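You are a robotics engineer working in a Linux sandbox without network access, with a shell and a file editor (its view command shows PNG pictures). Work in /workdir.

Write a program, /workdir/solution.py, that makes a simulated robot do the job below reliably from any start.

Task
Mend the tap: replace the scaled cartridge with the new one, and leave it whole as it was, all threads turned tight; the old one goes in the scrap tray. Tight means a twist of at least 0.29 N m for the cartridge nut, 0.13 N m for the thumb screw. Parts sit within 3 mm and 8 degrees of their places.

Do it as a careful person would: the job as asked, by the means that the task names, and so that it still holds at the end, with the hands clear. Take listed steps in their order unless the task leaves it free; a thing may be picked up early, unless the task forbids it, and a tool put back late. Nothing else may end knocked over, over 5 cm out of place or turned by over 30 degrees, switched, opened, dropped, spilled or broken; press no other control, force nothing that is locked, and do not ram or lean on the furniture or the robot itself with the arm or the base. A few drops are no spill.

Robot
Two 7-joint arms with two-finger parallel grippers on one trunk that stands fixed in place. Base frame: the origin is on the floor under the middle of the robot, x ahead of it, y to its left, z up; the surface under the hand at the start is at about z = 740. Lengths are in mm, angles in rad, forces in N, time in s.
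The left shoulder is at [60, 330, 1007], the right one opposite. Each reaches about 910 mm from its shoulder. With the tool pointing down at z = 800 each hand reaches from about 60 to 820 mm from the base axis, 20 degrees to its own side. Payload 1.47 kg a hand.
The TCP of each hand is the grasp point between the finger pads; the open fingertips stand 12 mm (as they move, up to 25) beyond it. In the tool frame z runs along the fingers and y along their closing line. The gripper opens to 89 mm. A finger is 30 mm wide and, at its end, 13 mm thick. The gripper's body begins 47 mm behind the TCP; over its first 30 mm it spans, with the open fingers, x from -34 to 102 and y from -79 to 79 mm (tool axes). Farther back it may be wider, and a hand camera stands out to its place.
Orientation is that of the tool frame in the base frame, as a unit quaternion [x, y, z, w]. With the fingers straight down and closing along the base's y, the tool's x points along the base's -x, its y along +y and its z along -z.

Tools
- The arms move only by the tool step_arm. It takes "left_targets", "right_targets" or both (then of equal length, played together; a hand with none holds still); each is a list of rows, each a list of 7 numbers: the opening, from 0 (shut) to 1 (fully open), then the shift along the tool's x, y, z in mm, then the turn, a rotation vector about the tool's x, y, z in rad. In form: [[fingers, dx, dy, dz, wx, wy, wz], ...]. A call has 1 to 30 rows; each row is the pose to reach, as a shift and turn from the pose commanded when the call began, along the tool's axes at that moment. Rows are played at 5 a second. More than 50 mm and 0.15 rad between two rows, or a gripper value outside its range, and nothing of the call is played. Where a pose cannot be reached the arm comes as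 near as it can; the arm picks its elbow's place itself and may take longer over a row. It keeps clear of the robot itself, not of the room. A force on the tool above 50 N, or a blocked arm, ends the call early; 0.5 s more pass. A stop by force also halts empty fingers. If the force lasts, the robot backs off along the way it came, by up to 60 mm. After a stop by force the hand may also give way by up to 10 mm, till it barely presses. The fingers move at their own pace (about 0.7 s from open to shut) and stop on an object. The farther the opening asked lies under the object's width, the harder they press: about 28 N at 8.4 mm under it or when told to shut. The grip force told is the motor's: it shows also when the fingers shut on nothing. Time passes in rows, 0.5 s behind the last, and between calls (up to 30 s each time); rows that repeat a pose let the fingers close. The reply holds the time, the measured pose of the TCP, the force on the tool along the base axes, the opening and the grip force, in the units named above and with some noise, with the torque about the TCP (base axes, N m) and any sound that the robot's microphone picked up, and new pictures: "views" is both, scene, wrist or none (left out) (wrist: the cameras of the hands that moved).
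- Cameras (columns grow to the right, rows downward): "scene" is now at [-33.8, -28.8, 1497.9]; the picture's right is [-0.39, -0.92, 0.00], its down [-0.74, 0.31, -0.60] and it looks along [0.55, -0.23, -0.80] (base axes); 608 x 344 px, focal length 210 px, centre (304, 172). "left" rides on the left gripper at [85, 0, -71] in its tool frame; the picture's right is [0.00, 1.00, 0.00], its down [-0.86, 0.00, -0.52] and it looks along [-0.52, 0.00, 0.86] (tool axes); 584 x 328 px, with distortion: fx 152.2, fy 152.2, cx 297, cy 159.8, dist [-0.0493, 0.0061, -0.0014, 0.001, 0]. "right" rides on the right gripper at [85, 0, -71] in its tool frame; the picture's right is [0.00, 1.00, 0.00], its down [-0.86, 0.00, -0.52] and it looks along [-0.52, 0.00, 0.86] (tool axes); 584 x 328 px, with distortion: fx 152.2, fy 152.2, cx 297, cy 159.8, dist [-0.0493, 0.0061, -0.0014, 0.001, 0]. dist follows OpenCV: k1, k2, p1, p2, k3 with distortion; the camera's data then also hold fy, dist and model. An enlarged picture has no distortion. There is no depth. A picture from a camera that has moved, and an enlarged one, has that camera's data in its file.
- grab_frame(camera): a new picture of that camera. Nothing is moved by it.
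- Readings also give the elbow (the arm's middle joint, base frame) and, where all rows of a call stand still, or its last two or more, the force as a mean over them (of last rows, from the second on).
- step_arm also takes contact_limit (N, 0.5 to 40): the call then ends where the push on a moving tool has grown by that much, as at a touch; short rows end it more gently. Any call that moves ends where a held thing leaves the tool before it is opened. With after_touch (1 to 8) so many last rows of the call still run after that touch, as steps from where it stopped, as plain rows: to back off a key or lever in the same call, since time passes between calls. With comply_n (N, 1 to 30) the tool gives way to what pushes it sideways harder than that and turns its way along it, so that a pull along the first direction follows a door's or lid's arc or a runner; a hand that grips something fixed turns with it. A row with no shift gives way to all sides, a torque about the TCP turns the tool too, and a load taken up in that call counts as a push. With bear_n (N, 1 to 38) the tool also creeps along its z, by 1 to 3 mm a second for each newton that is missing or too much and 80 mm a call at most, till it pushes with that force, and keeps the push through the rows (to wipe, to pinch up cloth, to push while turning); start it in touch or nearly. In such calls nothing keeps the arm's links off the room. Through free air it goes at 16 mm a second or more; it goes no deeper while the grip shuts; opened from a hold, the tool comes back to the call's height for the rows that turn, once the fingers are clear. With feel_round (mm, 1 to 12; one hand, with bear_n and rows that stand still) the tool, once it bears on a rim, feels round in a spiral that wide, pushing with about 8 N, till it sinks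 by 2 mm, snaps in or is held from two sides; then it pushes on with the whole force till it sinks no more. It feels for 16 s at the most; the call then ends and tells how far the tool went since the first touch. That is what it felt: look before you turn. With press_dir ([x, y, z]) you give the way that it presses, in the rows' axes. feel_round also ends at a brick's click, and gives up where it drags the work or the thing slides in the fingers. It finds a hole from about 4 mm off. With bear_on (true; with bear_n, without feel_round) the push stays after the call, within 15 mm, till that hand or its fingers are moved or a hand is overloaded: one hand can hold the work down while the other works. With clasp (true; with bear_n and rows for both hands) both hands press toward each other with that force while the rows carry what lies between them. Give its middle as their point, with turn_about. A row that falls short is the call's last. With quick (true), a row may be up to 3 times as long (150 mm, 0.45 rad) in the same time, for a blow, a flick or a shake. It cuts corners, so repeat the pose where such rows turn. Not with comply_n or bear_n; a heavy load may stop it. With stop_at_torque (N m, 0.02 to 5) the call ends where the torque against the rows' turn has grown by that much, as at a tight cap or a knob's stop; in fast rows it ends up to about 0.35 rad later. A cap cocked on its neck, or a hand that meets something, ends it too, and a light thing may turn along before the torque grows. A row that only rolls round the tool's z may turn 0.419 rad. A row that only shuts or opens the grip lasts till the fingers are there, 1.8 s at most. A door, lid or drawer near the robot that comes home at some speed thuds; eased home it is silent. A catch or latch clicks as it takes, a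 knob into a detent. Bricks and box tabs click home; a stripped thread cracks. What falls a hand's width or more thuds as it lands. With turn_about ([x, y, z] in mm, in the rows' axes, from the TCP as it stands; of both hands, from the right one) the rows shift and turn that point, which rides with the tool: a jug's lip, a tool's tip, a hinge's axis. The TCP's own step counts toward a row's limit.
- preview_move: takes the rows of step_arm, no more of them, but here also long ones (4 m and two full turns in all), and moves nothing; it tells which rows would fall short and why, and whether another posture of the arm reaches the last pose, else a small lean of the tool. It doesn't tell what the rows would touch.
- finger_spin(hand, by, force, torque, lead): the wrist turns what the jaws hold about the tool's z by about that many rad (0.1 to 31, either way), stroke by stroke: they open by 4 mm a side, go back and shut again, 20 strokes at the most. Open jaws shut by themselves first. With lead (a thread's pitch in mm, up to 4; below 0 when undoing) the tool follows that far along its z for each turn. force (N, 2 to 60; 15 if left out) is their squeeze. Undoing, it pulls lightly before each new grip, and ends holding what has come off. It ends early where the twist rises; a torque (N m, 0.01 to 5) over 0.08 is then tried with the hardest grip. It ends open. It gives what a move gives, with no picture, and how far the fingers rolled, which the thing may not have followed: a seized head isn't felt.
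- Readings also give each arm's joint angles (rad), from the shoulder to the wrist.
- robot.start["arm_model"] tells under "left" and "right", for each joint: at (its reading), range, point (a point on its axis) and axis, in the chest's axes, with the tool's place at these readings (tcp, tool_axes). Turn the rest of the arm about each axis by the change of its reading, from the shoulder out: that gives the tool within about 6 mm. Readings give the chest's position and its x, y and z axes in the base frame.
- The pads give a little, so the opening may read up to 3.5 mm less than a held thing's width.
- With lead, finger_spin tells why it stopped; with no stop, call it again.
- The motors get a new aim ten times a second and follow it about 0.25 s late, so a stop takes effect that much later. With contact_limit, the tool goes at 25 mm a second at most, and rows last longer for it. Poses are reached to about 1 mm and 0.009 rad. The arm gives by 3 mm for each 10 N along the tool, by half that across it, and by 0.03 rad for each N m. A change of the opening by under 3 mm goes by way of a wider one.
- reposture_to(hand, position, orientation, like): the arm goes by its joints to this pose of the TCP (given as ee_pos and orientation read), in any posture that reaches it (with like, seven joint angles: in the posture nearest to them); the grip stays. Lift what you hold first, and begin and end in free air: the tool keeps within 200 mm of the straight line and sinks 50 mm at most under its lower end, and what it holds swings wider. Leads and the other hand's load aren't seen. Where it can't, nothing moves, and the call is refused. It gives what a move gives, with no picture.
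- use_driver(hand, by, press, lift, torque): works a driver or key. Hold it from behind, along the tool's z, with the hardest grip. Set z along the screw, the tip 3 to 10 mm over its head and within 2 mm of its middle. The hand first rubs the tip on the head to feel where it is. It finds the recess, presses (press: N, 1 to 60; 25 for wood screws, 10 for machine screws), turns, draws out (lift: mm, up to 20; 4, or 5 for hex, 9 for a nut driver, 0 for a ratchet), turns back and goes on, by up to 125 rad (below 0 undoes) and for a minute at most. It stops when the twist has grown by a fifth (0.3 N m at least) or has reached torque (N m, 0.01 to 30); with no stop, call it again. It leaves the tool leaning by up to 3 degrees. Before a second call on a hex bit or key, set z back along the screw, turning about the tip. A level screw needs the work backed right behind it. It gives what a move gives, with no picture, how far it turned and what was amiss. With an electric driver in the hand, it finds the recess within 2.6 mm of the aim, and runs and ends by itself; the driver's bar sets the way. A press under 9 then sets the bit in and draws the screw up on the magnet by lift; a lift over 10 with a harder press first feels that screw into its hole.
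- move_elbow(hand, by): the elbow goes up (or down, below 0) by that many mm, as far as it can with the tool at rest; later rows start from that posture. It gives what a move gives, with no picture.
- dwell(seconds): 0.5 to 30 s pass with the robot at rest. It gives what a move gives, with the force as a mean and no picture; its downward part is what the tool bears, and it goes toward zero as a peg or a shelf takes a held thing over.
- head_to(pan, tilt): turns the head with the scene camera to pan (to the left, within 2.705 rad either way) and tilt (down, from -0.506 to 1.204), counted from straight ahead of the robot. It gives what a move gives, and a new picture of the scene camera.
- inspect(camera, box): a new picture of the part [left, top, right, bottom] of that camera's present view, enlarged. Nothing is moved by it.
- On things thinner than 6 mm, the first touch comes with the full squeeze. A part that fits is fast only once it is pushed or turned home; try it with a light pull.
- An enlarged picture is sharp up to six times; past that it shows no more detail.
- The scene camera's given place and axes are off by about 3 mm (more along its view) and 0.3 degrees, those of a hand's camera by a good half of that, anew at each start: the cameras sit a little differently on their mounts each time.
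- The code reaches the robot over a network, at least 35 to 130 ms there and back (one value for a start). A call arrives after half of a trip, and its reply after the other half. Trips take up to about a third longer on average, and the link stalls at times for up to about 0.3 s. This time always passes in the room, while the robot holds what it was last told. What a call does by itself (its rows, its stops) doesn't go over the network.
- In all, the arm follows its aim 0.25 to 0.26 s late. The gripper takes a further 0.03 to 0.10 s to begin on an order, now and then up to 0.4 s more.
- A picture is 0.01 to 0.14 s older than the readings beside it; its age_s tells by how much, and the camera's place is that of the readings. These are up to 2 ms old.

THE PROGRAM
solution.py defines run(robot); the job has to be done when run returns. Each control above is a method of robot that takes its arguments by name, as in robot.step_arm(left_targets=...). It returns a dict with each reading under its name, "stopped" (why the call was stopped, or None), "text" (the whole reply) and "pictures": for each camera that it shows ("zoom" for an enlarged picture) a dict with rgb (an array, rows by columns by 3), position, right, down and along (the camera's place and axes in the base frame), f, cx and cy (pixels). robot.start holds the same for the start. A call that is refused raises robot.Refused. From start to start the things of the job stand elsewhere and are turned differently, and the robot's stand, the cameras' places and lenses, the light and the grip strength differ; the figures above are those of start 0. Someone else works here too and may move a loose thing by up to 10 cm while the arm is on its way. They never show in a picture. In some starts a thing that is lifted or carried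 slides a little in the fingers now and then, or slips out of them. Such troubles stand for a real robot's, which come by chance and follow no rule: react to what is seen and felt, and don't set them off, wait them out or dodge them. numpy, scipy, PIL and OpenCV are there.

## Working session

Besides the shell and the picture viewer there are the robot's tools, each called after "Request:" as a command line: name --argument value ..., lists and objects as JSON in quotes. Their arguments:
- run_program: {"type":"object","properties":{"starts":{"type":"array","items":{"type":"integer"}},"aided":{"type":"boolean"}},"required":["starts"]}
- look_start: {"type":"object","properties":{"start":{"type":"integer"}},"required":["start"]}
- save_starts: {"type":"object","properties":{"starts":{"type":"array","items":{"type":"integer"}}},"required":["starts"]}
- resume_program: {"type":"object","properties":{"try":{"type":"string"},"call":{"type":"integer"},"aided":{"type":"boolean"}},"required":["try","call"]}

Start 0 reads:
t: 0.0
left_ee_pos: [317.5, 41.2, 1167.2]
left_orientation: [0.0, 1.0, 0.0, 0.0]
left_ft_force: [0.1, -0.6, -0.1]
left_moment: [0.02, 0.0, -0.01]
left_width: 88.7
left_grasp_force: 0.0
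left_joint angles: [0.733, -0.253, 0.089, 1.726, 0.023, 1.667, -2.32]
left_elbow: [40.0, 339.0, 1302.1]
right_ee_pos: [364.6, -285.1, 1135.6]
right_orientation: [0.0, 1.0, 0.0, 0.0]
right_ft_force: [0.2, 0.4, 0.5]
right_moment: [0.0, -0.05, 0.02]
right_width: 88.6
right_grasp_force: 0.1
right_joint angles: [1.321, -0.82, -0.656, 2.018, -0.476, 1.801, -2.421]
right_elbow: [48.2, -518.7, 1238.7]
chest position: [0.1, 0.1, 1006.8]
chest axes: [[1.0, 0.0004, 0.0], [-0.0004, 1.0, 0.0], [0.0, 0.0, 1.0]]
head pan, tilt: [-0.4, 0.929]
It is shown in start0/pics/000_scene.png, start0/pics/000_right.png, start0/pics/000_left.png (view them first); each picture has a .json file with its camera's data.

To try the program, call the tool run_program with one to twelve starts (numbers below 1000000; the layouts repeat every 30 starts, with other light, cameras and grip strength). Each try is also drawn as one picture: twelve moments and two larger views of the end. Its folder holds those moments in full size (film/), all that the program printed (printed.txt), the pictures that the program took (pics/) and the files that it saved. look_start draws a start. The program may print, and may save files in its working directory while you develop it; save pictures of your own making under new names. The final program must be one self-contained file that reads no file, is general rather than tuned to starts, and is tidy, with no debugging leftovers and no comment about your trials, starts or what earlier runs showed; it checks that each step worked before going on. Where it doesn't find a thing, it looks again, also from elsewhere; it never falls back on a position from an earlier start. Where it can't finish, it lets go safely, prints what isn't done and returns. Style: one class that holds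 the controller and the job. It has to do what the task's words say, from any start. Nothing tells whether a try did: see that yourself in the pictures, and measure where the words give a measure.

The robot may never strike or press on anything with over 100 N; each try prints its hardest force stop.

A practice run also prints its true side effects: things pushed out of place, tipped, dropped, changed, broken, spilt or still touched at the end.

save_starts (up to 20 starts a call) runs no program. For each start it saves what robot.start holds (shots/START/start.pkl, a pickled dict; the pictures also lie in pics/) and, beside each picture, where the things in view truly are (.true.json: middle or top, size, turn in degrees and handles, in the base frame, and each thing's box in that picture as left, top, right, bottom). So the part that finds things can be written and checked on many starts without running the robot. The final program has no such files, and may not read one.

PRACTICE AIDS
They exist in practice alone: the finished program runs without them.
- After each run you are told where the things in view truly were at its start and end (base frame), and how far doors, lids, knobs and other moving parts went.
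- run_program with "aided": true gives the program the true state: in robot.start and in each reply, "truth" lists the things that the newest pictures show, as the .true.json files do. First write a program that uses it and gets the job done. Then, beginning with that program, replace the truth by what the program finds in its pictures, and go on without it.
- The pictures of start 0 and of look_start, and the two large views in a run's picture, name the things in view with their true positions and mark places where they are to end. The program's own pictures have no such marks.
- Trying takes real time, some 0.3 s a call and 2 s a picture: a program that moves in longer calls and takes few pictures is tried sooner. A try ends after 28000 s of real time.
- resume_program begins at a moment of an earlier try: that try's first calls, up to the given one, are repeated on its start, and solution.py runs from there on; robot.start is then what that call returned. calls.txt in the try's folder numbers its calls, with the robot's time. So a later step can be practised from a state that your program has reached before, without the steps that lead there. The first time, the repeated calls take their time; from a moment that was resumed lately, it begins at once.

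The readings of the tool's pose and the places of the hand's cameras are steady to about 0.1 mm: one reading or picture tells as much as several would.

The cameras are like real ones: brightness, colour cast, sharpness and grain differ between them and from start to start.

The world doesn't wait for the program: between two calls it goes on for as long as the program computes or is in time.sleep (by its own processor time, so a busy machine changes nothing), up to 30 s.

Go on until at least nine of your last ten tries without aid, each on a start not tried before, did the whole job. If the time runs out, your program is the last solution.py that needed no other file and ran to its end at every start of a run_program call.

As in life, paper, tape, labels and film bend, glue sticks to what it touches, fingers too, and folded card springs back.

```bash
cd /workdir; ls -laR . | head -50; cat start0/pics/*.json; nproc; free -g
```

```text
.:
total 16
drwxr-xr-x  4 agent agent 4096 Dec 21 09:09 .
drwxr-xr-x 22 root  root  4096 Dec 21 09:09 ..
drwxr-xr-x  2 agent agent 4096 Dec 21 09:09 pics
drwxr-xr-x  3 agent agent 4096 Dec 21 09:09 start0

./pics:
total 8
drwxr-xr-x 2 agent agent 4096 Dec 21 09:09 .
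drwxr-xr-x 4 agent agent 4096 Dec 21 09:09 ..

./start0:
total 12
drwxr-xr-x 3 agent agent 4096 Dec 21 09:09 .
drwxr-xr-x 4 agent agent 4096 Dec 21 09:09 ..
drwxr-xr-x 2 agent agent 4096 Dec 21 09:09 pics

./start0/pics:
total 836
drwxr-xr-x 2 agent agent   4096 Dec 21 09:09 .
drwxr-xr-x 3 agent agent   4096 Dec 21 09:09 ..
-rw-r--r-- 1 agent agent    270 Jan  1  1970 000_left.json
-rw-r--r-- 1 agent agent 261570 Jan  1  1970 000_left.png
-rw-r--r-- 1 agent agent    272 Jan  1  1970 000_right.json
-rw-r--r-- 1 agent agent 251354 Jan  1  1970 000_right.png
-rw-r--r-- 1 agent agent    197 Jan  1  1970 000_scene.json
-rw-r--r-- 1 agent agent 316852 Jan  1  1970 000_scene.png
{"position": [232.3, 40.9, 1237.8], "right": [-0.0015, 1.0, 0.0003], "down": [0.8556, 0.0012, 0.5178], "along": [0.5178, 0.0011, -0.8556], "f": 152.2, "cx": 297.0, "cy": 159.8, "fy": 152.2, "dist": [-0.0493, 0.0061, -0.0014, 0.001, 0], "model": "radial", "age_s": 0.021}{"position": [279.6, -285.2, 1205.8], "right": [-0.0014, 1.0, 0.0002], "down": [0.8556, 0.0011, 0.5176], "along": [0.5176, 0.0008, -0.8556], "f": 152.2, "cx": 297.0, "cy": 159.8, "fy": 152.2, "dist": [-0.0493, 0.0061, -0.0014, 0.001, 0], "model": "radial", "age_s": 0.048}{"position": [-33.8, -28.8, 1497.9], "right": [-0.3889, -0.9213, 0.0], "down": [-0.7374, 0.3113, -0.5995], "along": [0.5523, -0.2331, -0.8004], "f": 209.5, "cx": 304.0, "cy": 172.0, "age_s": 0.027}2
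               total        used        free      shared  buff/cache   available
Mem:               3           0           3           0           0           3
Swap:              0           0           0
```

View /workdir/start0/pics/000_scene.png

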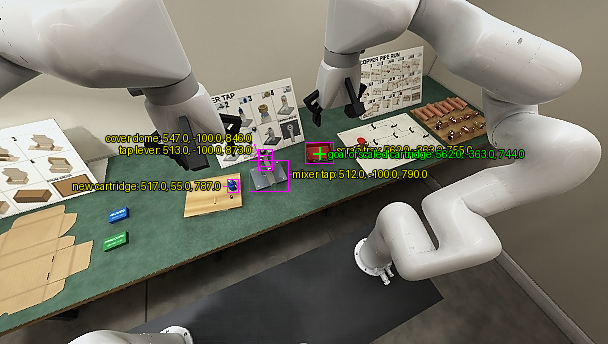

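View /workdir/start0/pics/000_right.png

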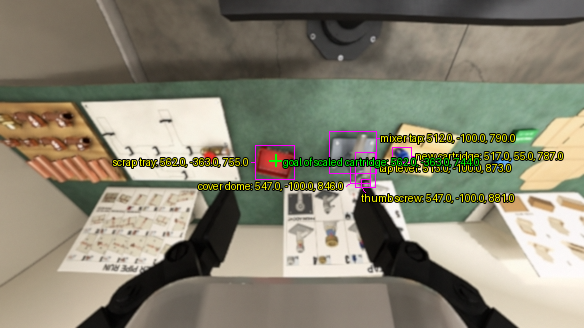

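View /workdir/start0/pics/000_left.png

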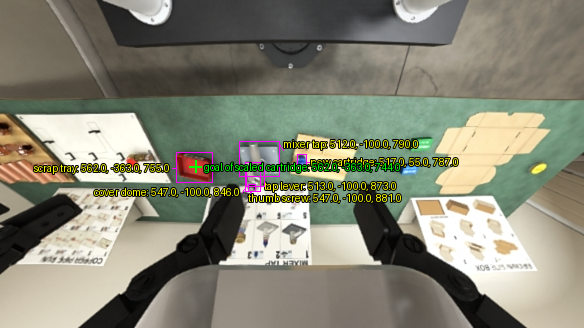

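Request:
save_starts --starts '[0,1,2,3,4,5,6,7,8,9,10,11,12,13,14,15,16,17,18,19]'

```text
shots/0: start.pkl, pics/000_scene.true.json, pics/000_right.true.json, pics/000_left.true.json
shots/1: start.pkl, pics/000_scene.true.json, pics/000_right.true.json, pics/000_left.true.json
shots/2: start.pkl, pics/000_scene.true.json, pics/000_right.true.json, pics/000_left.true.json
shots/3: start.pkl, pics/000_scene.true.json, pics/000_right.true.json, pics/000_left.true.json
shots/4: start.pkl, pics/000_scene.true.json, pics/000_right.true.json, pics/000_left.true.json
shots/5: start.pkl, pics/000_scene.true.json, pics/000_right.true.json, pics/000_left.true.json
shots/6: start.pkl, pics/000_scene.true.json, pics/000_right.true.json, pics/000_left.true.json
shots/7: start.pkl, pics/000_scene.true.json, pics/000_right.true.json, pics/000_left.true.json
shots/8: start.pkl, pics/000_scene.true.json, pics/000_right.true.json, pics/000_left.true.json
shots/9: start.pkl, pics/000_scene.true.json, pics/000_right.true.json, pics/000_left.true.json
shots/10: start.pkl, pics/000_scene.true.json, pics/000_right.true.json, pics/000_left.true.json
shots/11: start.pkl, pics/000_scene.true.json, pics/000_right.true.json, pics/000_left.true.json
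shots/12: start.pkl, pics/000_scene.true.json, pics/000_right.true.json, pics/000_left.true.json
shots/13: start.pkl, pics/000_scene.true.json, pics/000_right.true.json, pics/000_left.true.json
shots/14: start.pkl, pics/000_scene.true.json, pics/000_right.true.json, pics/000_left.true.json
shots/15: start.pkl, pics/000_scene.true.json, pics/000_right.true.json, pics/000_left.true.json
shots/16: start.pkl, pics/000_scene.true.json, pics/000_right.true.json, pics/000_left.true.json
shots/17: start.pkl, pics/000_scene.true.json, pics/000_right.true.json, pics/000_left.true.json
shots/18: start.pkl, pics/000_scene.true.json, pics/000_right.true.json, pics/000_left.true.json
shots/19: start.pkl, pics/000_scene.true.json, pics/000_right.true.json, pics/000_left.true.json
```

```bash
cd /workdir; ls -R shots | head -30; cat shots/0/pics/*.true.json; python3 -c "
import pickle
d=pickle.load(open('shots/0/start.pkl','rb'))
for k,v in d.items():
    if k=='pictures':
        for c,p in v.items(): print(c,{a:(b if a!='rgb' else b.shape) for a,b in p.items()})
    else: print(k,':',v)
"; python3 -c "import cv2,scipy,numpy,sys;print(cv2.__version__,scipy.__version__,numpy.__version__,sys.version)"; pip list 2>/dev/null
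```

```text
shots:
0
1
10
11
12
13
14
15
16
17
18
19
2
3
4
5
6
7
8
9

shots/0:
pics
start.pkl

shots/0/pics:
000_left.json
000_left.png
000_left.true.json
{"time_s": 0.0, "things": [{"name": "new cartridge", "centre": [517.0, 55.0, 787.0], "size": [34.0, 37.0, 66.0], "yaw": -41.0, "tilt": 0, "foot_top_z": [754.0, 820.0], "box": [297, 154, 306, 169]}, {"name": "tap lever", "centre": [513.0, -100.0, 873.0], "size": [39.0, 107.0, 17.0], "yaw": -90.0, "tilt": 0, "foot_top_z": [865.0, 882.0], "box": [245, 162, 260, 191]}, {"name": "cover dome", "centre": [547.0, -100.0, 846.0], "size": [50.0, 50.0, 36.0], "yaw": -90.0, "tilt": 0, "foot_top_z": [828.0, 864.0], "box": [246, 170, 264, 186]}, {"name": "thumb screw", "centre": [547.0, -100.0, 881.0], "size": [22.0, 22.0, 25.0], "yaw": -90.0, "tilt": 0, "foot_top_z": [869.0, 894.0], "box": [248, 184, 255, 191]}, {"name": "scrap", "top": [562.0, -363.0, 744.0], "size": [114.0, 94.0], "yaw": -105.0}, {"name": "scrap tray", "centre": [562.0, -363.0, 755.0], "size": [120.0, 100.0, 30.0], "yaw": -105.0, "tilt": 0, "foot_top_z": [740.0, 770.0], "box": [176, 152, 212, 182]}, {"name": "mixer tap", "centre": [512.0, -100.0, 790.0], "size": [140.0, 160.0, 101.0], "yaw": -90.0, "tilt": 0, "foot_top_z": [740.0, 841.0], "box": [239, 141, 279, 176]}]}{"time_s": 0.0, "things": [{"name": "new cartridge", "centre": [517.0, 55.0, 787.0], "size": [34.0, 37.0, 66.0], "yaw": -41.0, "tilt": 0, "foot_top_z": [754.0, 820.0], "box": [392, 147, 411, 162]}, {"name": "tap lever", "centre": [513.0, -100.0, 873.0], "size": [39.0, 107.0, 17.0], "yaw": -90.0, "tilt": 0, "foot_top_z": [865.0, 882.0], "box": [355, 152, 375, 187]}, {"name": "cover dome", "centre": [547.0, -100.0, 846.0], "size": [50.0, 50.0, 36.0], "yaw": -90.0, "tilt": 0, "foot_top_z": [828.0, 864.0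], "box": [350, 164, 370, 183]}, {"name": "thumb screw", "centre": [547.0, -100.0, 881.0], "size": [22.0, 22.0, 25.0], "yaw": -90.0, "tilt": 0, "foot_top_z": [869.0, 894.0], "box": [361, 179, 370, 187]}, {"name": "scrap", "top": [562.0, -363.0, 744.0], "size": [114.0, 94.0], "yaw": -105.0}, {"name": "scrap tray", "centre": [562.0, -363.0, 755.0], "size": [120.0, 100.0, 30.0], "yaw": -105.0, "tilt": 0, "foot_top_z": [740.0, 770.0], "box": [255, 145, 294, 179]}, {"name": "mixer tap", "centre": [512.0, -100.0, 790.0], "size": [140.0, 160.0, 101.0], "yaw": -90.0, "tilt": 0, "foot_top_z": [740.0, 841.0], "box": [329, 131, 376, 173]}]}{"time_s": 0.0, "things": [{"name": "new cartridge", "centre": [517.0, 55.0, 787.0], "size": [34.0, 37.0, 66.0], "yaw": -41.0, "tilt": 0, "foot_top_z": [754.0, 820.0], "box": [227, 179, 238, 192]}, {"name": "tap lever", "centre": [513.0, -100.0, 873.0], "size": [39.0, 107.0, 17.0], "yaw": -90.0, "tilt": 0, "foot_top_z": [865.0, 882.0], "box": [258, 149, 272, 170]}, {"name": "cover dome", "centre": [547.0, -100.0, 846.0], "size": [50.0, 50.0, 36.0], "yaw": -90.0, "tilt": 0, "foot_top_z": [828.0, 864.0], "box": [258, 155, 271, 166]}, {"name": "thumb screw", "centre": [547.0, -100.0, 881.0], "size": [22.0, 22.0, 25.0], "yaw": -90.0, "tilt": 0, "foot_top_z": [869.0, 894.0]}, {"name": "scrap", "top": [562.0, -363.0, 744.0], "size": [114.0, 94.0], "yaw": -105.0}, {"name": "scrap tray", "centre": [562.0, -363.0, 755.0], "size": [120.0, 100.0, 30.0], "yaw": -105.0, "tilt": 0, "foot_top_z": [740.0, 770.0], "box": [305, 142, 333, 163]}, {"name": "mixer tap", "centre": [512.0, -100.0, 790.0], "size": [140.0, 160.0, 101.0], "yaw": -90.0, "tilt": 0, "foot_top_z": [740.0, 841.0], "box": [249, 160, 288, 191]}]}stopped : None
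text : t: 0.0
left_ee_pos: [317.5, 41.2, 1167.2]
left_orientation: [0.0, 1.0, 0.0, 0.0]
left_ft_force: [0.1, -0.6, -0.1]
left_moment: [0.02, 0.0, -0.01]
left_width: 88.7
left_grasp_force: 0.0
left_joint angles: [0.733, -0.253, 0.089, 1.726, 0.023, 1.667, -2.32]
left_elbow: [40.0, 339.0, 1302.1]
right_ee_pos: [364.6, -285.1, 1135.6]
right_orientation: [0.0, 1.0, 0.0, 0.0]
right_ft_force: [0.2, 0.4, 0.5]
right_moment: [0.0, -0.05, 0.02]
right_width: 88.6
right_grasp_force: 0.1
right_joint angles: [1.321, -0.82, -0.656, 2.018, -0.476, 1.801, -2.421]
right_elbow: [48.2, -518.7, 1238.7]
chest position: [0.1, 0.1, 1006.8]
chest axes: [[1.0, 0.0004, 0.0], [-0.0004, 1.0, 0.0], [0.0, 0.0, 1.0]]
head pan, tilt: [-0.4, 0.929]
t : 0.0
left_ee_pos : [317.5, 41.2, 1167.2]
left_orientation : [0.0, 1.0, 0.0, 0.0]
left_ft_force : [0.1, -0.6, -0.1]
left_moment : [0.02, 0.0, -0.01]
left_width : 88.7
left_grasp_force : 0.0
left_joint angles : [0.733, -0.253, 0.089, 1.726, 0.023, 1.667, -2.32]
left_elbow : [40.0, 339.0, 1302.1]
right_ee_pos : [364.6, -285.1, 1135.6]
right_orientation : [0.0, 1.0, 0.0, 0.0]
right_ft_force : [0.2, 0.4, 0.5]
right_moment : [0.0, -0.05, 0.02]
right_width : 88.6
right_grasp_force : 0.1
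right_joint angles : [1.321, -0.82, -0.656, 2.018, -0.476, 1.801, -2.421]
right_elbow : [48.2, -518.7, 1238.7]
chest position : [0.1, 0.1, 1006.8]
chest axes : [[1.0, 0.0004, 0.0], [-0.0004, 1.0, 0.0], [0.0, 0.0, 1.0]]
head pan, tilt : [-0.4, 0.929]
scene {'position': array([ -33.8,  -28.8, 1497.9]), 'right': array([-0.3889, -0.9213,  0.    ]), 'down': array([-0.7374,  0.3113, -0.5995]), 'along': array([ 0.5523, -0.2331, -0.8004]), 'f': 209.5, 'cx': 304.0, 'cy': 172.0, 'age_s': 0.027, 'rgb': (344, 608, 3)}
right {'position': array([ 279.6, -285.2, 1205.8]), 'right': array([-1.4e-03,  1.0e+00,  2.0e-04]), 'down': array([0.8556, 0.0011, 0.5176]), 'along': array([ 5.176e-01,  8.000e-04, -8.556e-01]), 'f': 152.2, 'cx': 297.0, 'cy': 159.8, 'fy': 152.2, 'dist': array([-0.0493,  0.0061, -0.0014,  0.001 ,  0.    ]), 'model': 'radial', 'age_s': 0.048, 'rgb': (328, 584, 3)}
left {'position': array([ 232.3,   40.9, 1237.8]), 'right': array([-1.5e-03,  1.0e+00,  3.0e-04]), 'down': array([0.8556, 0.0012, 0.5178]), 'along': array([ 0.5178,  0.0011, -0.8556]), 'f': 152.2, 'cx': 297.0, 'cy': 159.8, 'fy': 152.2, 'dist': array([-0.0493,  0.0061, -0.0014,  0.001 ,  0.    ]), 'model': 'radial', 'age_s': 0.021, 'rgb': (328, 584, 3)}
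arm_model : {'left': {'at': [0.73339, -0.25307, 0.08831, 1.72648, 0.02217, 1.66731, -2.32007], 'range': [[-3.05433, 3.05433], [-2.02458, 2.05949], [-3.05433, 3.05433], [-0.05236, 3.15905], [-3.05433, 3.05433], [-1.65806, 3.10669], [-3.05433, 3.05433]], 'point': [[60.0, 330.0, 0.0], [60.0, 330.0, 0.0], [5.5, 379.1, 283.7], [40.0, 341.8, 296.8], [265.9, 96.6, 406.9], [265.9, 96.6, 406.9], [317.7, 40.9, 309.9]], 'axis': [[0.0, 0.0, -1.0], [0.6694, 0.7429, 0.0], [0.186, -0.1676, -0.9681], [0.7303, 0.6828, 0.0221], [-0.6782, 0.7285, -0.0963], [0.7319, 0.6814, 0.0001], [-0.0001, -0.0001, 1.0]], 'slides': [False, False, False, False, False, False, False], 'tcp': [317.7, 40.9, 160.1], 'tool_axes': [[-1.0, -0.0004, -0.0001], [-0.0004, 1.0, 0.0001], [0.0001, 0.0001, -1.0]]}, 'right': {'at': [1.32174, -0.82118, -0.65659, 2.01708, -0.47682, 1.8017, -2.4213], 'range': [[-3.05433, 3.05433], [-2.02458, 2.05949], [-3.05433, 3.05433], [-0.05236, 3.15905], [-3.05433, 3.05433], [-1.65806, 3.10669], [-3.05433, 3.05433]], 'point': [[60.0, -330.0, 0.0], [60.0, -330.0, 0.0], [7.2, -537.8, 199.6], [45.2, -518.3, 230.1], [307.3, -335.4, 375.5], [307.3, -335.4, 375.5], [364.4, -285.2, 278.5]], 'axis': [[0.0, 0.0, 1.0], [-0.9692, 0.2464, 0.0], [-0.1804, -0.7093, 0.6814], [-0.6652, 0.5983, 0.4467], [0.7314, 0.6424, 0.2288], [-0.6599, 0.7514, 0.0], [0.0, -0.0001, -1.0]], 'slides': [False, False, False, False, False, False, False], 'tcp': [364.4, -285.2, 128.7], 'tool_axes': [[-1.0, -0.0004, 0.0], [-0.0004, 1.0, -0.0001], [0.0, -0.0001, -1.0]]}}
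4.12.0 1.16.1 2.3.5 3.13.15 (main, Aug  5 2026, 12:25:43) [GCC 15.3.0]
```

Request:
save_starts --starts '[20,21,22,23,24,25,26,27,28,29]'

```text
shots/20: start.pkl, pics/000_scene.true.json, pics/000_right.true.json, pics/000_left.true.json
shots/21: start.pkl, pics/000_scene.true.json, pics/000_right.true.json, pics/000_left.true.json
shots/22: start.pkl, pics/000_scene.true.json, pics/000_right.true.json, pics/000_left.true.json
shots/23: start.pkl, pics/000_scene.true.json, pics/000_right.true.json, pics/000_left.true.json
shots/24: start.pkl, pics/000_scene.true.json, pics/000_right.true.json, pics/000_left.true.json
shots/25: start.pkl, pics/000_scene.true.json, pics/000_right.true.json, pics/000_left.true.json
shots/26: start.pkl, pics/000_scene.true.json, pics/000_right.true.json, pics/000_left.true.json
shots/27: start.pkl, pics/000_scene.true.json, pics/000_right.true.json, pics/000_left.true.json
shots/28: start.pkl, pics/000_scene.true.json, pics/000_right.true.json, pics/000_left.true.json
shots/29: start.pkl, pics/000_scene.true.json, pics/000_right.true.json, pics/000_left.true.json
```

```bash
cd /workdir; cat > lay.py <<'E'
import json,glob,pickle,numpy as np
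for s in range(30):
    T={}
    for f in glob.glob(f'shots/{s}/pics/*.true.json'):
        for t in json.load(open(f))['things']: T[t['name']]=t
    d=pickle.load(open(f'shots/{s}/start.pkl','rb'))
    print(s,' | '.join(f"{n[:9]} {[int(x) for x in T[n]['centre']]} {T[n]['yaw']:.0f}" for n in ['mixer tap','cover dome','tap lever','new cartridge','scrap tray'] if n in T), [n for n in T if n not in ['mixer tap','cover dome','tap lever','new cartridge','scrap tray','scrap','thumb screw']])
    print('     ',d['left_ee_pos'],d['right_ee_pos'],d['head pan, tilt'],d['chest position'], d['left_orientation'], [T[n]['size'] for n in ['mixer tap','tap lever','new cartridge'] if n in T])
E
python3 lay.py
```

```text
0 mixer tap [512, -100, 790] -90 | cover dom [547, -100, 846] -90 | tap lever [513, -100, 873] -90 | new cartr [517, 55, 787] -41 | scrap tra [562, -363, 755] -105 []
      [317.5, 41.2, 1167.2] [364.6, -285.1, 1135.6] [-0.4, 0.929] [0.1, 0.1, 1006.8] [0.0, 1.0, 0.0, 0.0] [[140.0, 160.0, 101.0], [39.0, 107.0, 17.0], [34.0, 37.0, 66.0]]
1 mixer tap [612, -50, 790] -90 | cover dom [647, -50, 846] -90 | tap lever [613, -50, 873] -90 | new cartr [623, 206, 787] -179 ['tap kit board']
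      [374.5, 114.1, 1075.2] [334.9, -202.5, 1151.3] [-0.016, 0.794] [-0.0, -0.1, 1007.2] [0.0, 1.0, 0.0, 0.0] [[140.0, 160.0, 101.0], [39.0, 107.0, 17.0], [34.0, 37.0, 66.0]]
2 mixer tap [412, 50, 790] -90 | cover dom [447, 50, 846] -90 | tap lever [413, 50, 873] -90 | new cartr [312, 196, 773] 42 | scrap tra [461, -140, 755] -104 ['tap leaflet', 'tap kit board']
      [355.2, 164.9, 1147.0] [381.2, -90.0, 1131.4] [0.089, 1.002] [0.2, -0.1, 1007.1] [0.0, 1.0, 0.0, 0.0] [[140.0, 160.0, 101.0], [39.0, 107.0, 17.0], [34.0, 37.0, 66.0]]
3 mixer tap [562, 0, 790] -90 | cover dom [597, 0, 846] -90 | tap lever [563, 0, 873] -90 | new cartr [602, 245, 787] 38 | scrap tra [664, -164, 755] -97 ['tap kit board']
      [367.4, 136.0, 1125.8] [432.5, -164.2, 1074.2] [-0.016, 0.855] [0.0, 0.1, 1006.9] [0.0, 1.0, 0.0, 0.0] [[140.0, 160.0, 101.0], [39.0, 107.0, 17.0], [34.0, 37.0, 66.0]]
4 mixer tap [562, -100, 790] -90 | cover dom [597, -100, 846] -90 | tap lever [563, -100, 873] -90 | new cartr [667, 213, 787] 147 | scrap tra [635, -350, 755] -82 ['tap kit board']
      [374.9, 112.8, 1083.1] [383.5, -258.8, 1091.8] [-0.133, 0.822] [-0.1, -0.2, 1007.0] [0.0, 1.0, 0.0, 0.0] [[140.0, 160.0, 101.0], [39.0, 107.0, 17.0], [34.0, 37.0, 66.0]]
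5 mixer tap [412, -50, 790] -90 | cover dom [447, -50, 846] -90 | tap lever [413, -50, 873] -90 | new cartr [384, 208, 787] -156 | scrap tra [493, -294, 755] -73 ['tap kit board', 'tap leaflet']
      [381.6, 87.4, 1127.7] [354.2, -167.2, 1091.0] [-0.206, 1.005] [-0.2, -0.2, 1006.9] [0.0, 1.0, 0.0, 0.0] [[140.0, 160.0, 101.0], [39.0, 107.0, 17.0], [34.0, 37.0, 66.0]]
6 mixer tap [562, 0, 790] -90 | cover dom [597, 0, 846] -90 | tap lever [563, 0, 873] -90 | new cartr [505, 321, 787] -82 | scrap tra [640, -239, 755] -105 ['tap kit board']
      [359.1, 156.3, 1086.3] [432.0, -165.5, 1062.6] [-0.045, 0.894] [0.1, -0.1, 1006.9] [0.0, 1.0, 0.0, 0.0] [[140.0, 160.0, 101.0], [39.0, 107.0, 17.0], [34.0, 37.0, 66.0]]
7 mixer tap [462, -50, 790] -90 | cover dom [497, -50, 846] -90 | tap lever [463, -50, 873] -90 | new cartr [514, 343, 773] -147 | scrap tra [505, -248, 755] -115 ['tap kit board']
      [366.5, 138.4, 1090.7] [341.3, -191.8, 1144.3] [0.099, 0.955] [0.0, 0.1, 1006.9] [0.0, 1.0, 0.0, 0.0] [[140.0, 160.0, 101.0], [39.0, 107.0, 17.0], [34.0, 37.0, 66.0]]
8 mixer tap [412, 0, 790] -90 | cover dom [447, 0, 846] -90 | tap lever [413, 0, 873] -90 | new cartr [515, 375, 773] 94 | scrap tra [474, -159, 755] -94 ['tap leaflet', 'tap kit board']
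      [365.0, 142.1, 1134.1] [380.3, -93.0, 1100.9] [0.131, 0.953] [0.2, 0.0, 1007.1] [0.0, 1.0, 0.0, 0.0] [[140.0, 160.0, 101.0], [39.0, 107.0, 17.0], [34.0, 37.0, 66.0]]
9 mixer tap [462, 0, 790] -90 | cover dom [497, 0, 846] -90 | tap lever [463, 0, 873] -90 | new cartr [389, 299, 787] -10 | scrap tra [566, -233, 755] -58 ['tap kit board', 'tap leaflet']
      [370.0, 128.5, 1087.2] [367.5, -135.2, 1082.9] [0.127, 0.946] [-0.0, -0.0, 1007.0] [0.0, 1.0, 0.0, 0.0] [[140.0, 160.0, 101.0], [39.0, 107.0, 17.0], [34.0, 37.0, 66.0]]
10 mixer tap [512, 0, 790] -90 | cover dom [547, 0, 846] -90 | tap lever [513, 0, 873] -90 | new cartr [606, 207, 787] 167 []
      [357.9, 158.7, 1164.2] [362.4, -148.3, 1158.0] [0.024, 0.89] [-0.0, -0.0, 1007.1] [0.0, 1.0, 0.0, 0.0] [[140.0, 160.0, 101.0], [39.0, 107.0, 17.0], [34.0, 37.0, 66.0]]
11 mixer tap [462, 0, 790] -90 | cover dom [497, 0, 846] -90 | tap lever [463, 0, 873] -90 | new cartr [399, 387, 773] -96 | scrap tra [506, -225, 755] -99 ['tap kit board', 'tap leaflet']
      [428.8, 173.7, 1067.1] [435.4, -156.5, 1062.7] [0.164, 0.953] [0.1, -0.0, 1006.9] [0.0, 1.0, 0.0, 0.0] [[140.0, 160.0, 101.0], [39.0, 107.0, 17.0], [34.0, 37.0, 66.0]]
12 mixer tap [562, -50, 790] -90 | cover dom [597, -50, 846] -90 | tap lever [563, -50, 873] -90 | new cartr [482, 131, 787] -168 | scrap tra [618, -214, 755] -83 ['tap kit board']
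      [371.6, 123.4, 1088.4] [435.0, -255.5, 1063.1] [-0.215, 0.944] [-0.1, -0.2, 1006.9] [0.0, 1.0, 0.0, 0.0] [[140.0, 160.0, 101.0], [39.0, 107.0, 17.0], [34.0, 37.0, 66.0]]
13 mixer tap [562, -100, 790] -90 | cover dom [597, -100, 846] -90 | tap lever [563, -100, 873] -90 | new cartr [470, 218, 787] 74 | scrap tra [605, -295, 755] -83 ['tap kit board']
      [371.6, 123.3, 1162.8] [404.8, -225.1, 1060.5] [-0.18, 0.935] [-0.1, 0.0, 1007.0] [0.0, 1.0, 0.0, 0.0] [[140.0, 160.0, 101.0], [39.0, 107.0, 17.0], [34.0, 37.0, 66.0]]
14 mixer tap [562, 0, 790] -90 | cover dom [597, 0, 846] -90 | tap lever [563, 0, 873] -90 | new cartr [667, 309, 773] -143 | scrap tra [611, -199, 755] -91 ['tap kit board']
      [342.8, 189.1, 1116.6] [374.0, -116.4, 1100.6] [0.093, 0.852] [-0.2, 0.1, 1007.2] [0.0, 1.0, 0.0, 0.0] [[140.0, 160.0, 101.0], [39.0, 107.0, 17.0], [34.0, 37.0, 66.0]]
15 mixer tap [462, 50, 790] -90 | cover dom [497, 50, 846] -90 | tap lever [463, 50, 873] -90 | new cartr [426, 197, 787] -9 | scrap tra [523, -215, 755] -84 ['tap kit board', 'tap leaflet']
      [408.2, 218.5, 1077.2] [377.9, -102.3, 1076.4] [0.077, 0.944] [0.1, 0.1, 1007.0] [0.0, 1.0, 0.0, 0.0] [[140.0, 160.0, 101.0], [39.0, 107.0, 17.0], [34.0, 37.0, 66.0]]
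16 mixer tap [512, -50, 790] -90 | cover dom [547, -50, 846] -90 | tap lever [513, -50, 873] -90 | new cartr [555, 231, 787] -88 | scrap tra [556, -319, 755] -111 ['tap kit board']
      [381.6, 87.9, 1081.1] [394.0, -243.0, 1091.2] [-0.016, 0.897] [0.1, -0.2, 1006.9] [-0.001, 1.0, 0.0, 0.0] [[140.0, 160.0, 101.0], [39.0, 107.0, 17.0], [34.0, 37.0, 66.0]]
17 mixer tap [512, 50, 790] -90 | cover dom [547, 50, 846] -90 | tap lever [513, 50, 873] -90 | new cartr [432, 132, 756] 12 | scrap tra [559, -152, 755] -75 ['tap kit board']
      [364.0, 144.6, 1144.2] [356.3, -162.7, 1090.8] [-0.129, 0.953] [0.1, -0.0, 1007.2] [0.0, 1.0, 0.0, 0.0] [[140.0, 160.0, 101.0], [39.0, 107.0, 17.0], [34.0, 37.0, 66.0]]
18 mixer tap [412, -50, 790] -90 | cover dom [447, -50, 846] -90 | tap lever [413, -50, 873] -90 | new cartr [449, 230, 787] 49 | scrap tra [496, -255, 755] -63 ['tap leaflet', 'tap kit board']
      [380.2, 93.1, 1106.7] [361.2, -151.1, 1158.5] [-0.19, 0.972] [-0.0, -0.1, 1007.0] [0.0, 1.0, 0.0, 0.0] [[140.0, 160.0, 101.0], [39.0, 107.0, 17.0], [34.0, 37.0, 66.0]]
19 mixer tap [512, 100, 790] -90 | cover dom [547, 100, 846] -90 | tap lever [513, 100, 873] -90 | new cartr [626, 467, 773] 70 | scrap tra [578, -108, 755] -96 ['tap kit board']
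      [398.9, 234.9, 1068.0] [384.2, -75.3, 1130.3] [0.319, 0.895] [0.0, -0.0, 1006.9] [0.0, 1.0, 0.0, 0.0] [[140.0, 160.0, 101.0], [39.0, 107.0, 17.0], [34.0, 37.0, 66.0]]
20 mixer tap [412, -50, 790] -90 | cover dom [447, -50, 846] -90 | tap lever [413, -50, 873] -90 | new cartr [415, 33, 764] 0 | scrap tra [464, -306, 755] -107 ['tap kit board', 'tap leaflet']
      [381.0, 90.7, 1065.4] [378.0, -266.5, 1125.6] [-0.311, 0.986] [-0.2, -0.0, 1007.1] [0.0, 1.0, 0.0, 0.0] [[140.0, 160.0, 101.0], [39.0, 107.0, 17.0], [34.0, 37.0, 66.0]]
21 mixer tap [462, 0, 790] -90 | cover dom [497, 0, 846] -90 | tap lever [463, 0, 873] -90 | new cartr [464, 352, 773] -15 | scrap tra [513, -173, 755] -113 ['tap kit board']
      [342.2, 190.5, 1115.1] [372.3, -121.3, 1158.1] [0.087, 0.915] [0.2, -0.0, 1007.0] [0.0, 1.0, 0.0, 0.0] [[140.0, 160.0, 101.0], [39.0, 107.0, 17.0], [34.0, 37.0, 66.0]]
22 mixer tap [512, -100, 790] -90 | cover dom [547, -100, 846] -90 | tap lever [513, -100, 873] -90 | new cartr [466, 87, 787] 119 | scrap tra [607, -337, 755] -102 ['tap kit board']
      [384.8, 72.9, 1094.3] [421.3, -341.8, 1057.3] [-0.251, 0.93] [-0.0, -0.0, 1007.1] [0.0, 1.0, 0.0, 0.0] [[140.0, 160.0, 101.0], [39.0, 107.0, 17.0], [34.0, 37.0, 66.0]]
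23 mixer tap [512, -100, 790] -90 | cover dom [547, -100, 846] -90 | tap lever [513, -100, 873] -90 | new cartr [436, 253, 773] -140 | scrap tra [567, -293, 755] -84 ['tap kit board']
      [383.3, 80.4, 1066.1] [388.2, -251.5, 1119.5] [0.089, 0.908] [-0.1, 0.1, 1006.9] [-0.001, 1.0, 0.0, 0.0] [[140.0, 160.0, 101.0], [39.0, 107.0, 17.0], [34.0, 37.0, 66.0]]
24 mixer tap [462, 50, 790] -90 | cover dom [497, 50, 846] -90 | tap lever [463, 50, 873] -90 | new cartr [547, 148, 757] 12 | scrap tra [531, -145, 755] -58 ['tap kit board']
      [347.4, 180.8, 1147.0] [378.6, -100.2, 1104.6] [-0.031, 0.916] [-0.1, -0.0, 1007.1] [0.0, 1.0, 0.0, 0.0] [[140.0, 160.0, 101.0], [39.0, 107.0, 17.0], [34.0, 37.0, 66.0]]
25 mixer tap [412, -50, 790] -90 | cover dom [447, -50, 846] -90 | tap lever [413, -50, 873] -90 | new cartr [404, 153, 787] -43 | scrap tra [459, -266, 755] -78 ['tap kit board']
      [367.8, 134.3, 1133.0] [320.2, -225.8, 1160.8] [-0.08, 0.972] [-0.3, 0.2, 1007.0] [-0.001, 1.0, 0.0, 0.0] [[140.0, 160.0, 101.0], [39.0, 107.0, 17.0], [34.0, 37.0, 66.0]]
26 mixer tap [412, 0, 790] -90 | cover dom [447, 0, 846] -90 | tap lever [413, 0, 873] -90 | new cartr [536, 302, 773] 115 | scrap tra [461, -163, 755] -101 ['tap kit board', 'tap leaflet']
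      [423.6, 186.1, 1072.1] [378.6, -100.2, 1165.0] [-0.016, 0.958] [0.0, 0.1, 1006.9] [0.0, 1.0, 0.0, 0.0] [[140.0, 160.0, 101.0], [39.0, 107.0, 17.0], [34.0, 37.0, 66.0]]
27 mixer tap [512, -50, 790] -90 | cover dom [547, -50, 846] -90 | tap lever [513, -50, 873] -90 | new cartr [520, 234, 787] -104 | scrap tra [585, -226, 755] -96 ['tap kit board']
      [363.1, 146.8, 1128.5] [354.2, -167.2, 1103.0] [0.072, 0.885] [0.1, 0.0, 1007.2] [0.0, 1.0, 0.0, 0.0] [[140.0, 160.0, 101.0], [39.0, 107.0, 17.0], [34.0, 37.0, 66.0]]
28 mixer tap [512, 100, 790] -90 | cover dom [547, 100, 846] -90 | tap lever [513, 100, 873] -90 | new cartr [461, 379, 787] 18 | scrap tra [584, -155, 755] -115 ['tap kit board', 'tap leaflet', 'clip pack', 'olive pack']
      [510.2, 399.7, 1076.2] [378.4, -100.3, 1135.3] [0.049, 0.918] [0.0, -0.2, 1007.1] [0.0, 1.0, 0.0, 0.0] [[140.0, 160.0, 101.0], [39.0, 107.0, 17.0], [34.0, 37.0, 66.0]]
29 mixer tap [412, 100, 790] -90 | cover dom [447, 100, 846] -90 | tap lever [413, 100, 873] -90 | new cartr [461, 379, 787] 103 | scrap tra [469, -124, 755] -59 ['tap kit board', 'tap leaflet']
      [418.7, 331.6, 1075.1] [493.5, -86.4, 1106.1] [0.271, 0.991] [-0.2, -0.0, 1007.1] [0.0, 1.0, 0.0, 0.0] [[140.0, 160.0, 101.0], [39.0, 107.0, 17.0], [34.0, 37.0, 66.0]]
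```

```bash
cd /workdir; python3 - <<'E'
import json,glob
for s in [1,2,7,17,20,24,28,29]:
    T={}
    for f in glob.glob(f'shots/{s}/pics/*.true.json'):
        for t in json.load(open(f))['things']: T[t['name']]=t
    print(s)
    for n in T:
        if n in ('new cartridge','tap kit board','tap leaflet'): print('   ',{k:v for k,v in T[n].items() if k!='box'})
E
```

```text
1
    {'name': 'new cartridge', 'centre': [623.0, 206.0, 787.0], 'size': [34.0, 37.0, 66.0], 'yaw': -179.0, 'tilt': 0, 'foot_top_z': [754.0, 820.0]}
    {'name': 'tap kit board', 'centre': [605.0, 182.0, 754.0], 'size': [220.0, 170.0, 29.0], 'yaw': -60.0, 'tilt': 0, 'foot_top_z': [740.0, 769.0]}
2
    {'name': 'new cartridge', 'centre': [312.0, 196.0, 773.0], 'size': [34.0, 37.0, 66.0], 'yaw': 42.0, 'tilt': 0, 'foot_top_z': [740.0, 806.0]}
    {'name': 'tap leaflet', 'centre': [654.0, -3.0, 873.0], 'size': [420.0, 193.0, 265.0], 'yaw': -85.0, 'tilt': 0, 'foot_top_z': [740.0, 1005.0]}
    {'name': 'tap kit board', 'centre': [343.0, 322.0, 754.0], 'size': [220.0, 170.0, 29.0], 'yaw': -102.0, 'tilt': 0, 'foot_top_z': [740.0, 769.0]}
7
    {'name': 'new cartridge', 'centre': [514.0, 343.0, 773.0], 'size': [34.0, 37.0, 66.0], 'yaw': -147.0, 'tilt': 0, 'foot_top_z': [740.0, 806.0]}
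    {'name': 'tap kit board', 'centre': [445.0, 173.0, 754.0], 'size': [220.0, 170.0, 29.0], 'yaw': -82.0, 'tilt': 0, 'foot_top_z': [740.0, 769.0]}
17
    {'name': 'new cartridge', 'centre': [432.0, 132.0, 756.0], 'size': [34.0, 37.0, 66.0], 'yaw': 12.0, 'tilt': 90, 'foot_top_z': [732.0, 781.0]}
    {'name': 'tap kit board', 'centre': [472.0, 298.0, 754.0], 'size': [220.0, 170.0, 29.0], 'yaw': -81.0, 'tilt': 0, 'foot_top_z': [740.0, 769.0]}
20
    {'name': 'new cartridge', 'centre': [415.0, 33.0, 764.0], 'size': [34.0, 37.0, 66.0], 'yaw': 0.0, 'tilt': 74, 'foot_top_z': [737.0, 791.0]}
    {'name': 'tap kit board', 'centre': [325.0, 183.0, 754.0], 'size': [220.0, 170.0, 29.0], 'yaw': -87.0, 'tilt': 0, 'foot_top_z': [740.0, 769.0]}
    {'name': 'tap leaflet', 'centre': [656.0, -90.0, 873.0], 'size': [420.0, 193.0, 265.0], 'yaw': -93.0, 'tilt': 0, 'foot_top_z': [740.0, 1005.0]}
24
    {'name': 'new cartridge', 'centre': [547.0, 148.0, 757.0], 'size': [34.0, 37.0, 66.0], 'yaw': 12.0, 'tilt': 90, 'foot_top_z': [734.0, 780.0]}
    {'name': 'tap kit board', 'centre': [474.0, 298.0, 754.0], 'size': [220.0, 170.0, 29.0], 'yaw': -76.0, 'tilt': 0, 'foot_top_z': [740.0, 769.0]}
28
    {'name': 'new cartridge', 'centre': [461.0, 379.0, 787.0], 'size': [34.0, 37.0, 66.0], 'yaw': 18.0, 'tilt': 0, 'foot_top_z': [754.0, 820.0]}
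    {'name': 'tap kit board', 'centre': [492.0, 340.0, 754.0], 'size': [220.0, 170.0, 29.0], 'yaw': -98.0, 'tilt': 0, 'foot_top_z': [740.0, 769.0]}
    {'name': 'tap leaflet', 'centre': [750.0, 211.0, 873.0], 'size': [420.0, 193.0, 265.0], 'yaw': -80.0, 'tilt': 0, 'foot_top_z': [740.0, 1005.0]}
29
    {'name': 'new cartridge', 'centre': [461.0, 379.0, 787.0], 'size': [34.0, 37.0, 66.0], 'yaw': 103.0, 'tilt': 0, 'foot_top_z': [754.0, 820.0]}
    {'name': 'tap kit board', 'centre': [426.0, 345.0, 754.0], 'size': [220.0, 170.0, 29.0], 'yaw': -77.0, 'tilt': 0, 'foot_top_z': [740.0, 769.0]}
    {'name': 'tap leaflet', 'centre': [675.0, 148.0, 873.0], 'size': [420.0, 193.0, 265.0], 'yaw': -91.0, 'tilt': 0, 'foot_top_z': [740.0, 1005.0]}
```

Request:
look_start --start 17

```text
t: 0.0
left_ee_pos: [364.0, 144.6, 1144.2]
left_orientation: [0.0, 1.0, 0.0, 0.0]
left_ft_force: [0.0, 0.0, 0.6]
left_moment: [-0.02, -0.01, 0.0]
left_width: 88.8
left_grasp_force: 0.1
left_joint angles: [1.154, -0.429, -0.443, 1.899, -0.18, 1.635, -2.405]
left_elbow: [48.0, 411.7, 1293.0]
right_ee_pos: [356.3, -162.7, 1090.8]
right_orientation: [0.0, 1.0, 0.0, 0.0]
right_ft_force: [0.3, 0.0, -0.4]
right_moment: [-0.03, 0.02, 0.0]
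right_width: 88.8
right_grasp_force: 0.2
right_joint angles: [1.11, -0.527, -0.438, 2.122, -0.216, 1.506, -2.403]
right_elbow: [34.1, -435.9, 1284.6]
chest position: [0.1, -0.0, 1007.2]
chest axes: [[1.0, 0.0, 0.0], [0.0, 1.0, 0.0], [0.0, 0.0, 1.0]]
head pan, tilt: [-0.129, 0.953]
pictures: runs/003_start17/pics/000_scene.png, runs/003_start17/pics/000_right.png, runs/003_start17/pics/000_left.png
```

Request:
look_start --start 20

```text
t: 0.0
left_ee_pos: [381.0, 90.7, 1065.4]
left_orientation: [0.0, 1.0, 0.0, 0.0]
left_ft_force: [-0.3, -0.4, -0.1]
left_moment: [0.02, -0.01, 0.01]
left_width: 88.9
left_grasp_force: 0.0
left_joint angles: [0.869, -0.272, -0.197, 2.035, -0.054, 1.375, -2.45]
left_elbow: [50.9, 358.1, 1303.6]
right_ee_pos: [378.0, -266.5, 1125.6]
right_orientation: [-0.001, 1.0, 0.002, 0.001]
right_ft_force: [1.0, -0.7, -0.6]
right_moment: [0.0, 0.01, 0.02]
right_width: 89.1
right_grasp_force: 0.1
right_joint angles: [1.314, -0.752, -0.679, 2.023, -0.449, 1.726, -2.438]
right_elbow: [50.4, -504.3, 1248.7]
chest position: [-0.2, -0.0, 1007.1]
chest axes: [[1.0, 0.0004, 0.0], [-0.0004, 1.0, 0.0], [0.0, 0.0, 1.0]]
head pan, tilt: [-0.311, 0.986]
pictures: runs/004_start20/pics/000_scene.png, runs/004_start20/pics/000_right.png, runs/004_start20/pics/000_left.png
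```

```bash
cd /workdir; mkdir -p dev; cat > dev/base.py <<'E'
import numpy as np, cv2
from scipy.spatial.transform import Rotation as Rot
from PIL import Image
DOWN = np.array([[-1., 0, 0], [0, 1, 0], [0, 0, -1]])
def Rz(a): return Rot.from_rotvec([0,0,a]).as_matrix()
def Ry(a): return Rot.from_rotvec([0,a,0]).as_matrix()
def Rx(a): return Rot.from_rotvec([a,0,0]).as_matrix()
class C:
    def __init__(s, robot):
        s.r = robot; s.last = robot.start; s.grip={h:min(1,robot.start[h+'_width']/88.7) for h in ('left','right')}
        s.truth={}
        s.note(robot.start)
    def note(s, rep):
        s.last=rep
        for t in rep.get('truth') or []: s.truth[t['name']]=t
        return rep
    def pose(s,h):
        return np.array(s.last[h+'_ee_pos']), Rot.from_quat(s.last[h+'_orientation']).as_matrix()
    def move(s,h,p=None,R=None,grip=None,step=40,astep=0.14,hold=0,**kw):
        p0,R0=s.pose(h)
        p=p0 if p is None else np.array(p,float); R=R0 if R is None else R
        if grip is not None: s.grip[h]=grip
        d=R0.T@(p-p0); w=Rot.from_matrix(R0.T@R).as_rotvec()
        n=int(max(1,np.ceil(np.linalg.norm(d)/step),np.ceil(np.linalg.norm(w)/astep)))
        if n+hold>30:
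            k=25/n
            s.move(h,p0+(p-p0)*k,R0@Rot.from_rotvec(w*k).as_matrix(),step=step,astep=astep,**kw)
            if s.last['stopped']: return s.last
            return s.move(h,p,R,step=step,astep=astep,hold=hold,**kw)
        rows=[[s.grip[h],*(d*i/n),*(w*i/n)] for i in list(range(1,n+1))+[n]*hold]
        rep=s.note(s.r.step_arm(**{h+'_targets':[[float(x) for x in r] for r in rows]},views='none',**kw))
        print(h,'move',np.round(p,1),'->',rep[h+'_ee_pos'],'F',rep[h+'_ft_force'],'M',rep[h+'_moment'],'w',rep[h+'_width'],rep[h+'_grasp_force'],rep['stopped'] or '')
        return rep
E
cat > dev/e1.py <<'E'
def run(robot):
    c=C(robot)
    print(robot.start['truth'])
    tap=np.array(c.truth['cover dome']['centre'])
    r=robot.inspect(camera='scene',box=[205,75,315,175])
    print(r['text']); print({k:v for k,v in r['pictures']['zoom'].items() if k!='rgb'}, r['pictures']['zoom']['rgb'].shape)
    c.move('left',[400,250,1050],DOWN)
    # leaflet
    c.move('right',[560,-100,1010],DOWN@Ry(0.0))
    r=robot.grab_frame(camera='right'); print(r['text'])
    c.move('right',[520,-100,1010],Ry(-0.6)@DOWN)
    r=robot.grab_frame(camera='right')
    r=robot.inspect(camera='right',box=[190,60,400,230])
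    robot.head_to(pan=-0.1,tilt=0.7)
    c.move('right',[500,-100,930],DOWN)
    r=robot.grab_frame(camera='right')
    r=robot.inspect(camera='right',box=[220,100,380,240])
    c.move('right',[480,-300,1000],DOWN)
    r=robot.grab_frame(camera='scene')
    c.move('left',[490,55,880],DOWN)
    r=robot.grab_frame(camera='left')
    r=robot.inspect(camera='left',box=[220,100,380,240])
E
cat dev/base.py dev/e1.py > solution.py
```

```text
(no output)
```

Request:
run_program --starts '[0]' --aided true

```text
start 0: the program ran to its end; ended at 16 s after 16 calls; force stops 0; side effects: none; picture: runs/005_start0/film.png
truly, at the start (base frame, mm): new cartridge middle [517.0, 55.0, 787.0], turned -41.0 degrees; tap lever middle [513.0, -100.0, 873.0], turned -90.0 degrees; cover dome middle [547.0, -100.0, 846.0], turned -90.0 degrees; thumb screw middle [547.0, -100.0, 881.0], turned -90.0 degrees; scrap top [562.0, -363.0, 744.0], turned -105.0 degrees; scrap tray middle [562.0, -363.0, 755.0], turned -105.0 degrees; mixer tap middle [512.0, -100.0, 790.0], turned -90.0 degrees
truly, at the end (base frame, mm): new cartridge middle [517.0, 55.0, 787.0], turned -41.0 degrees; tap lever middle [513.0, -100.0, 873.0], turned -90.0 degrees; cover dome middle [547.0, -100.0, 846.0], turned -90.0 degrees; thumb screw middle [547.0, -100.0, 881.0], turned -90.0 degrees; scrap top [562.0, -363.0, 744.0], turned -105.0 degrees; tap kit board middle [527.0, 136.0, 754.0], turned -100.0 degrees; mixer tap middle [512.0, -100.0, 790.0], turned -90.0 degrees; scrap tray middle [562.0, -363.0, 755.0], turned -105.0 degrees; tap leaflet middle [758.0, -121.0, 873.0], turned -88.0 degrees
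[{'name': 'new cartridge', 'centre': [517.0, 55.0, 787.0], 'size': [34.0, 37.0, 66.0], 'yaw': -41.0, 'tilt': 0, 'foot_top_z': [754.0, 820.0]}, {'name': 'tap lever', 'centre': [513.0, -100.0, 873.0], 'size': [39.0, 107.0, 17.0], 'yaw': -90.0, 'tilt': 0, 'foot_top_z': [865.0, 882.0]}, {'name': 'cover dome', 'centre': [547.0, -100.0, 846.0], 'size': [50.0, 50.0, 36.0], 'yaw': -90.0, 'tilt': 0, 'foot_top_z': [828.0, 864.0]}, {'name': 'thumb screw', 'centre': [547.0, -100.0, 881.0], 'size': [22.0, 22.0, 25.0], 'yaw': -90.0, 'tilt': 0, 'foot_top_z': [869.0, 894.0]}, {'name': 'scrap', 'top': [562.0, -363.0, 744.0], 'size': [114.0, 94.0], 'yaw': -105.0}, {'name': 'scrap tray', 'centre': [562.0, -363.0, 755.0], 'size': [120.0, 100.0, 30.0], 'yaw': -105.0, 'tilt': 0, 'foot_top_z': [740.0, 770.0]}, {'name': 'mixer tap', 'centre': [512.0, -100.0, 790.0], 'size': [140.0, 160.0, 101.0], 'yaw': -90.0, 'tilt': 0, 'foot_top_z': [740.0, 841.0]}]
3.44 times; it has an f, cx and cy of its own
{'position': array([ -33.9,  -28.8, 1497.9]), 'right': array([-0.3893, -0.9211,  0.    ]), 'down': array([-0.7373,  0.3116, -0.5995]), 'along': array([ 0.5522, -0.2334, -0.8004]), 'f': 720.6, 'cx': 455.4, 'cy': 333.7, 'age_s': 0.027} (344, 608, 3)
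left move [ 400.  250. 1050.] -> [399.9, 251.6, 1048.7] F [-0.4, -0.1, -0.6] M [-0.03, -0.04, 0.01] w 88.7 0.1 
right move [ 560. -100. 1010.] -> [558.8, -102.1, 1009.3] F [0.2, 0.4, 0.7] M [-0.02, -0.01, 0.0] w 88.6 0.1 
taken
right move [ 520. -100. 1010.] -> [522.1, -98.5, 1010.3] F [-0.7, -0.1, 0.3] M [0.03, 0.01, -0.02] w 88.6 0.1 
right move [ 500. -100.  930.] -> [499.7, -99.7, 929.9] F [0.6, 0.1, 0.3] M [-0.01, 0.02, 0.01] w 88.6 0.0 
right move [ 480. -300. 1000.] -> [478.2, -300.2, 1001.2] F [-0.1, 0.5, -0.1] M [0.0, -0.01, 0.01] w 88.6 0.2 
left move [490.  55. 880.] -> [489.1, 54.1, 883.5] F [0.0, -0.8, 0.4] M [-0.02, 0.0, 0.03] w 88.7 0.0
```

```bash
cd /workdir; ls -R runs/005_start0; cat runs/005_start0/calls.txt
```

```text
runs/005_start0:
calls.txt
film
film.png
pics
printed.txt
solution.py

runs/005_start0/film:
00_0s.png
01_0s.png
02_5s.png
03_5s.png
04_5s.png
05_9s.png
06_9s.png
07_13s.png
08_13s.png
09_13s.png
10_16s.png
11_16s.png

runs/005_start0/pics:
000_left.json
000_left.png
000_right.json
000_right.png
000_scene.json
000_scene.png
001_zoom.json
001_zoom.png
005_right.json
005_right.png
007_right.json
007_right.png
008_zoom.json
008_zoom.png
009_scene.json
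009_scene.png
011_right.json
011_right.png
012_zoom.json
012_zoom.png
014_scene.json
014_scene.png
016_left.json
016_left.png
017_zoom.json
017_zoom.png
1 0.1 s inspect
2 2.1 s step_arm
3 5.1 s step_arm
4 5.1 s grab_frame
5 7.5 s step_arm
6 7.6 s grab_frame
7 7.7 s inspect
8 9.0 s head_to
9 10.8 s step_arm
10 10.8 s grab_frame
11 10.9 s inspect
12 12.7 s step_arm
13 12.8 s grab_frame
14 15.6 s step_arm
15 15.7 s grab_frame
16 15.7 s inspect
```

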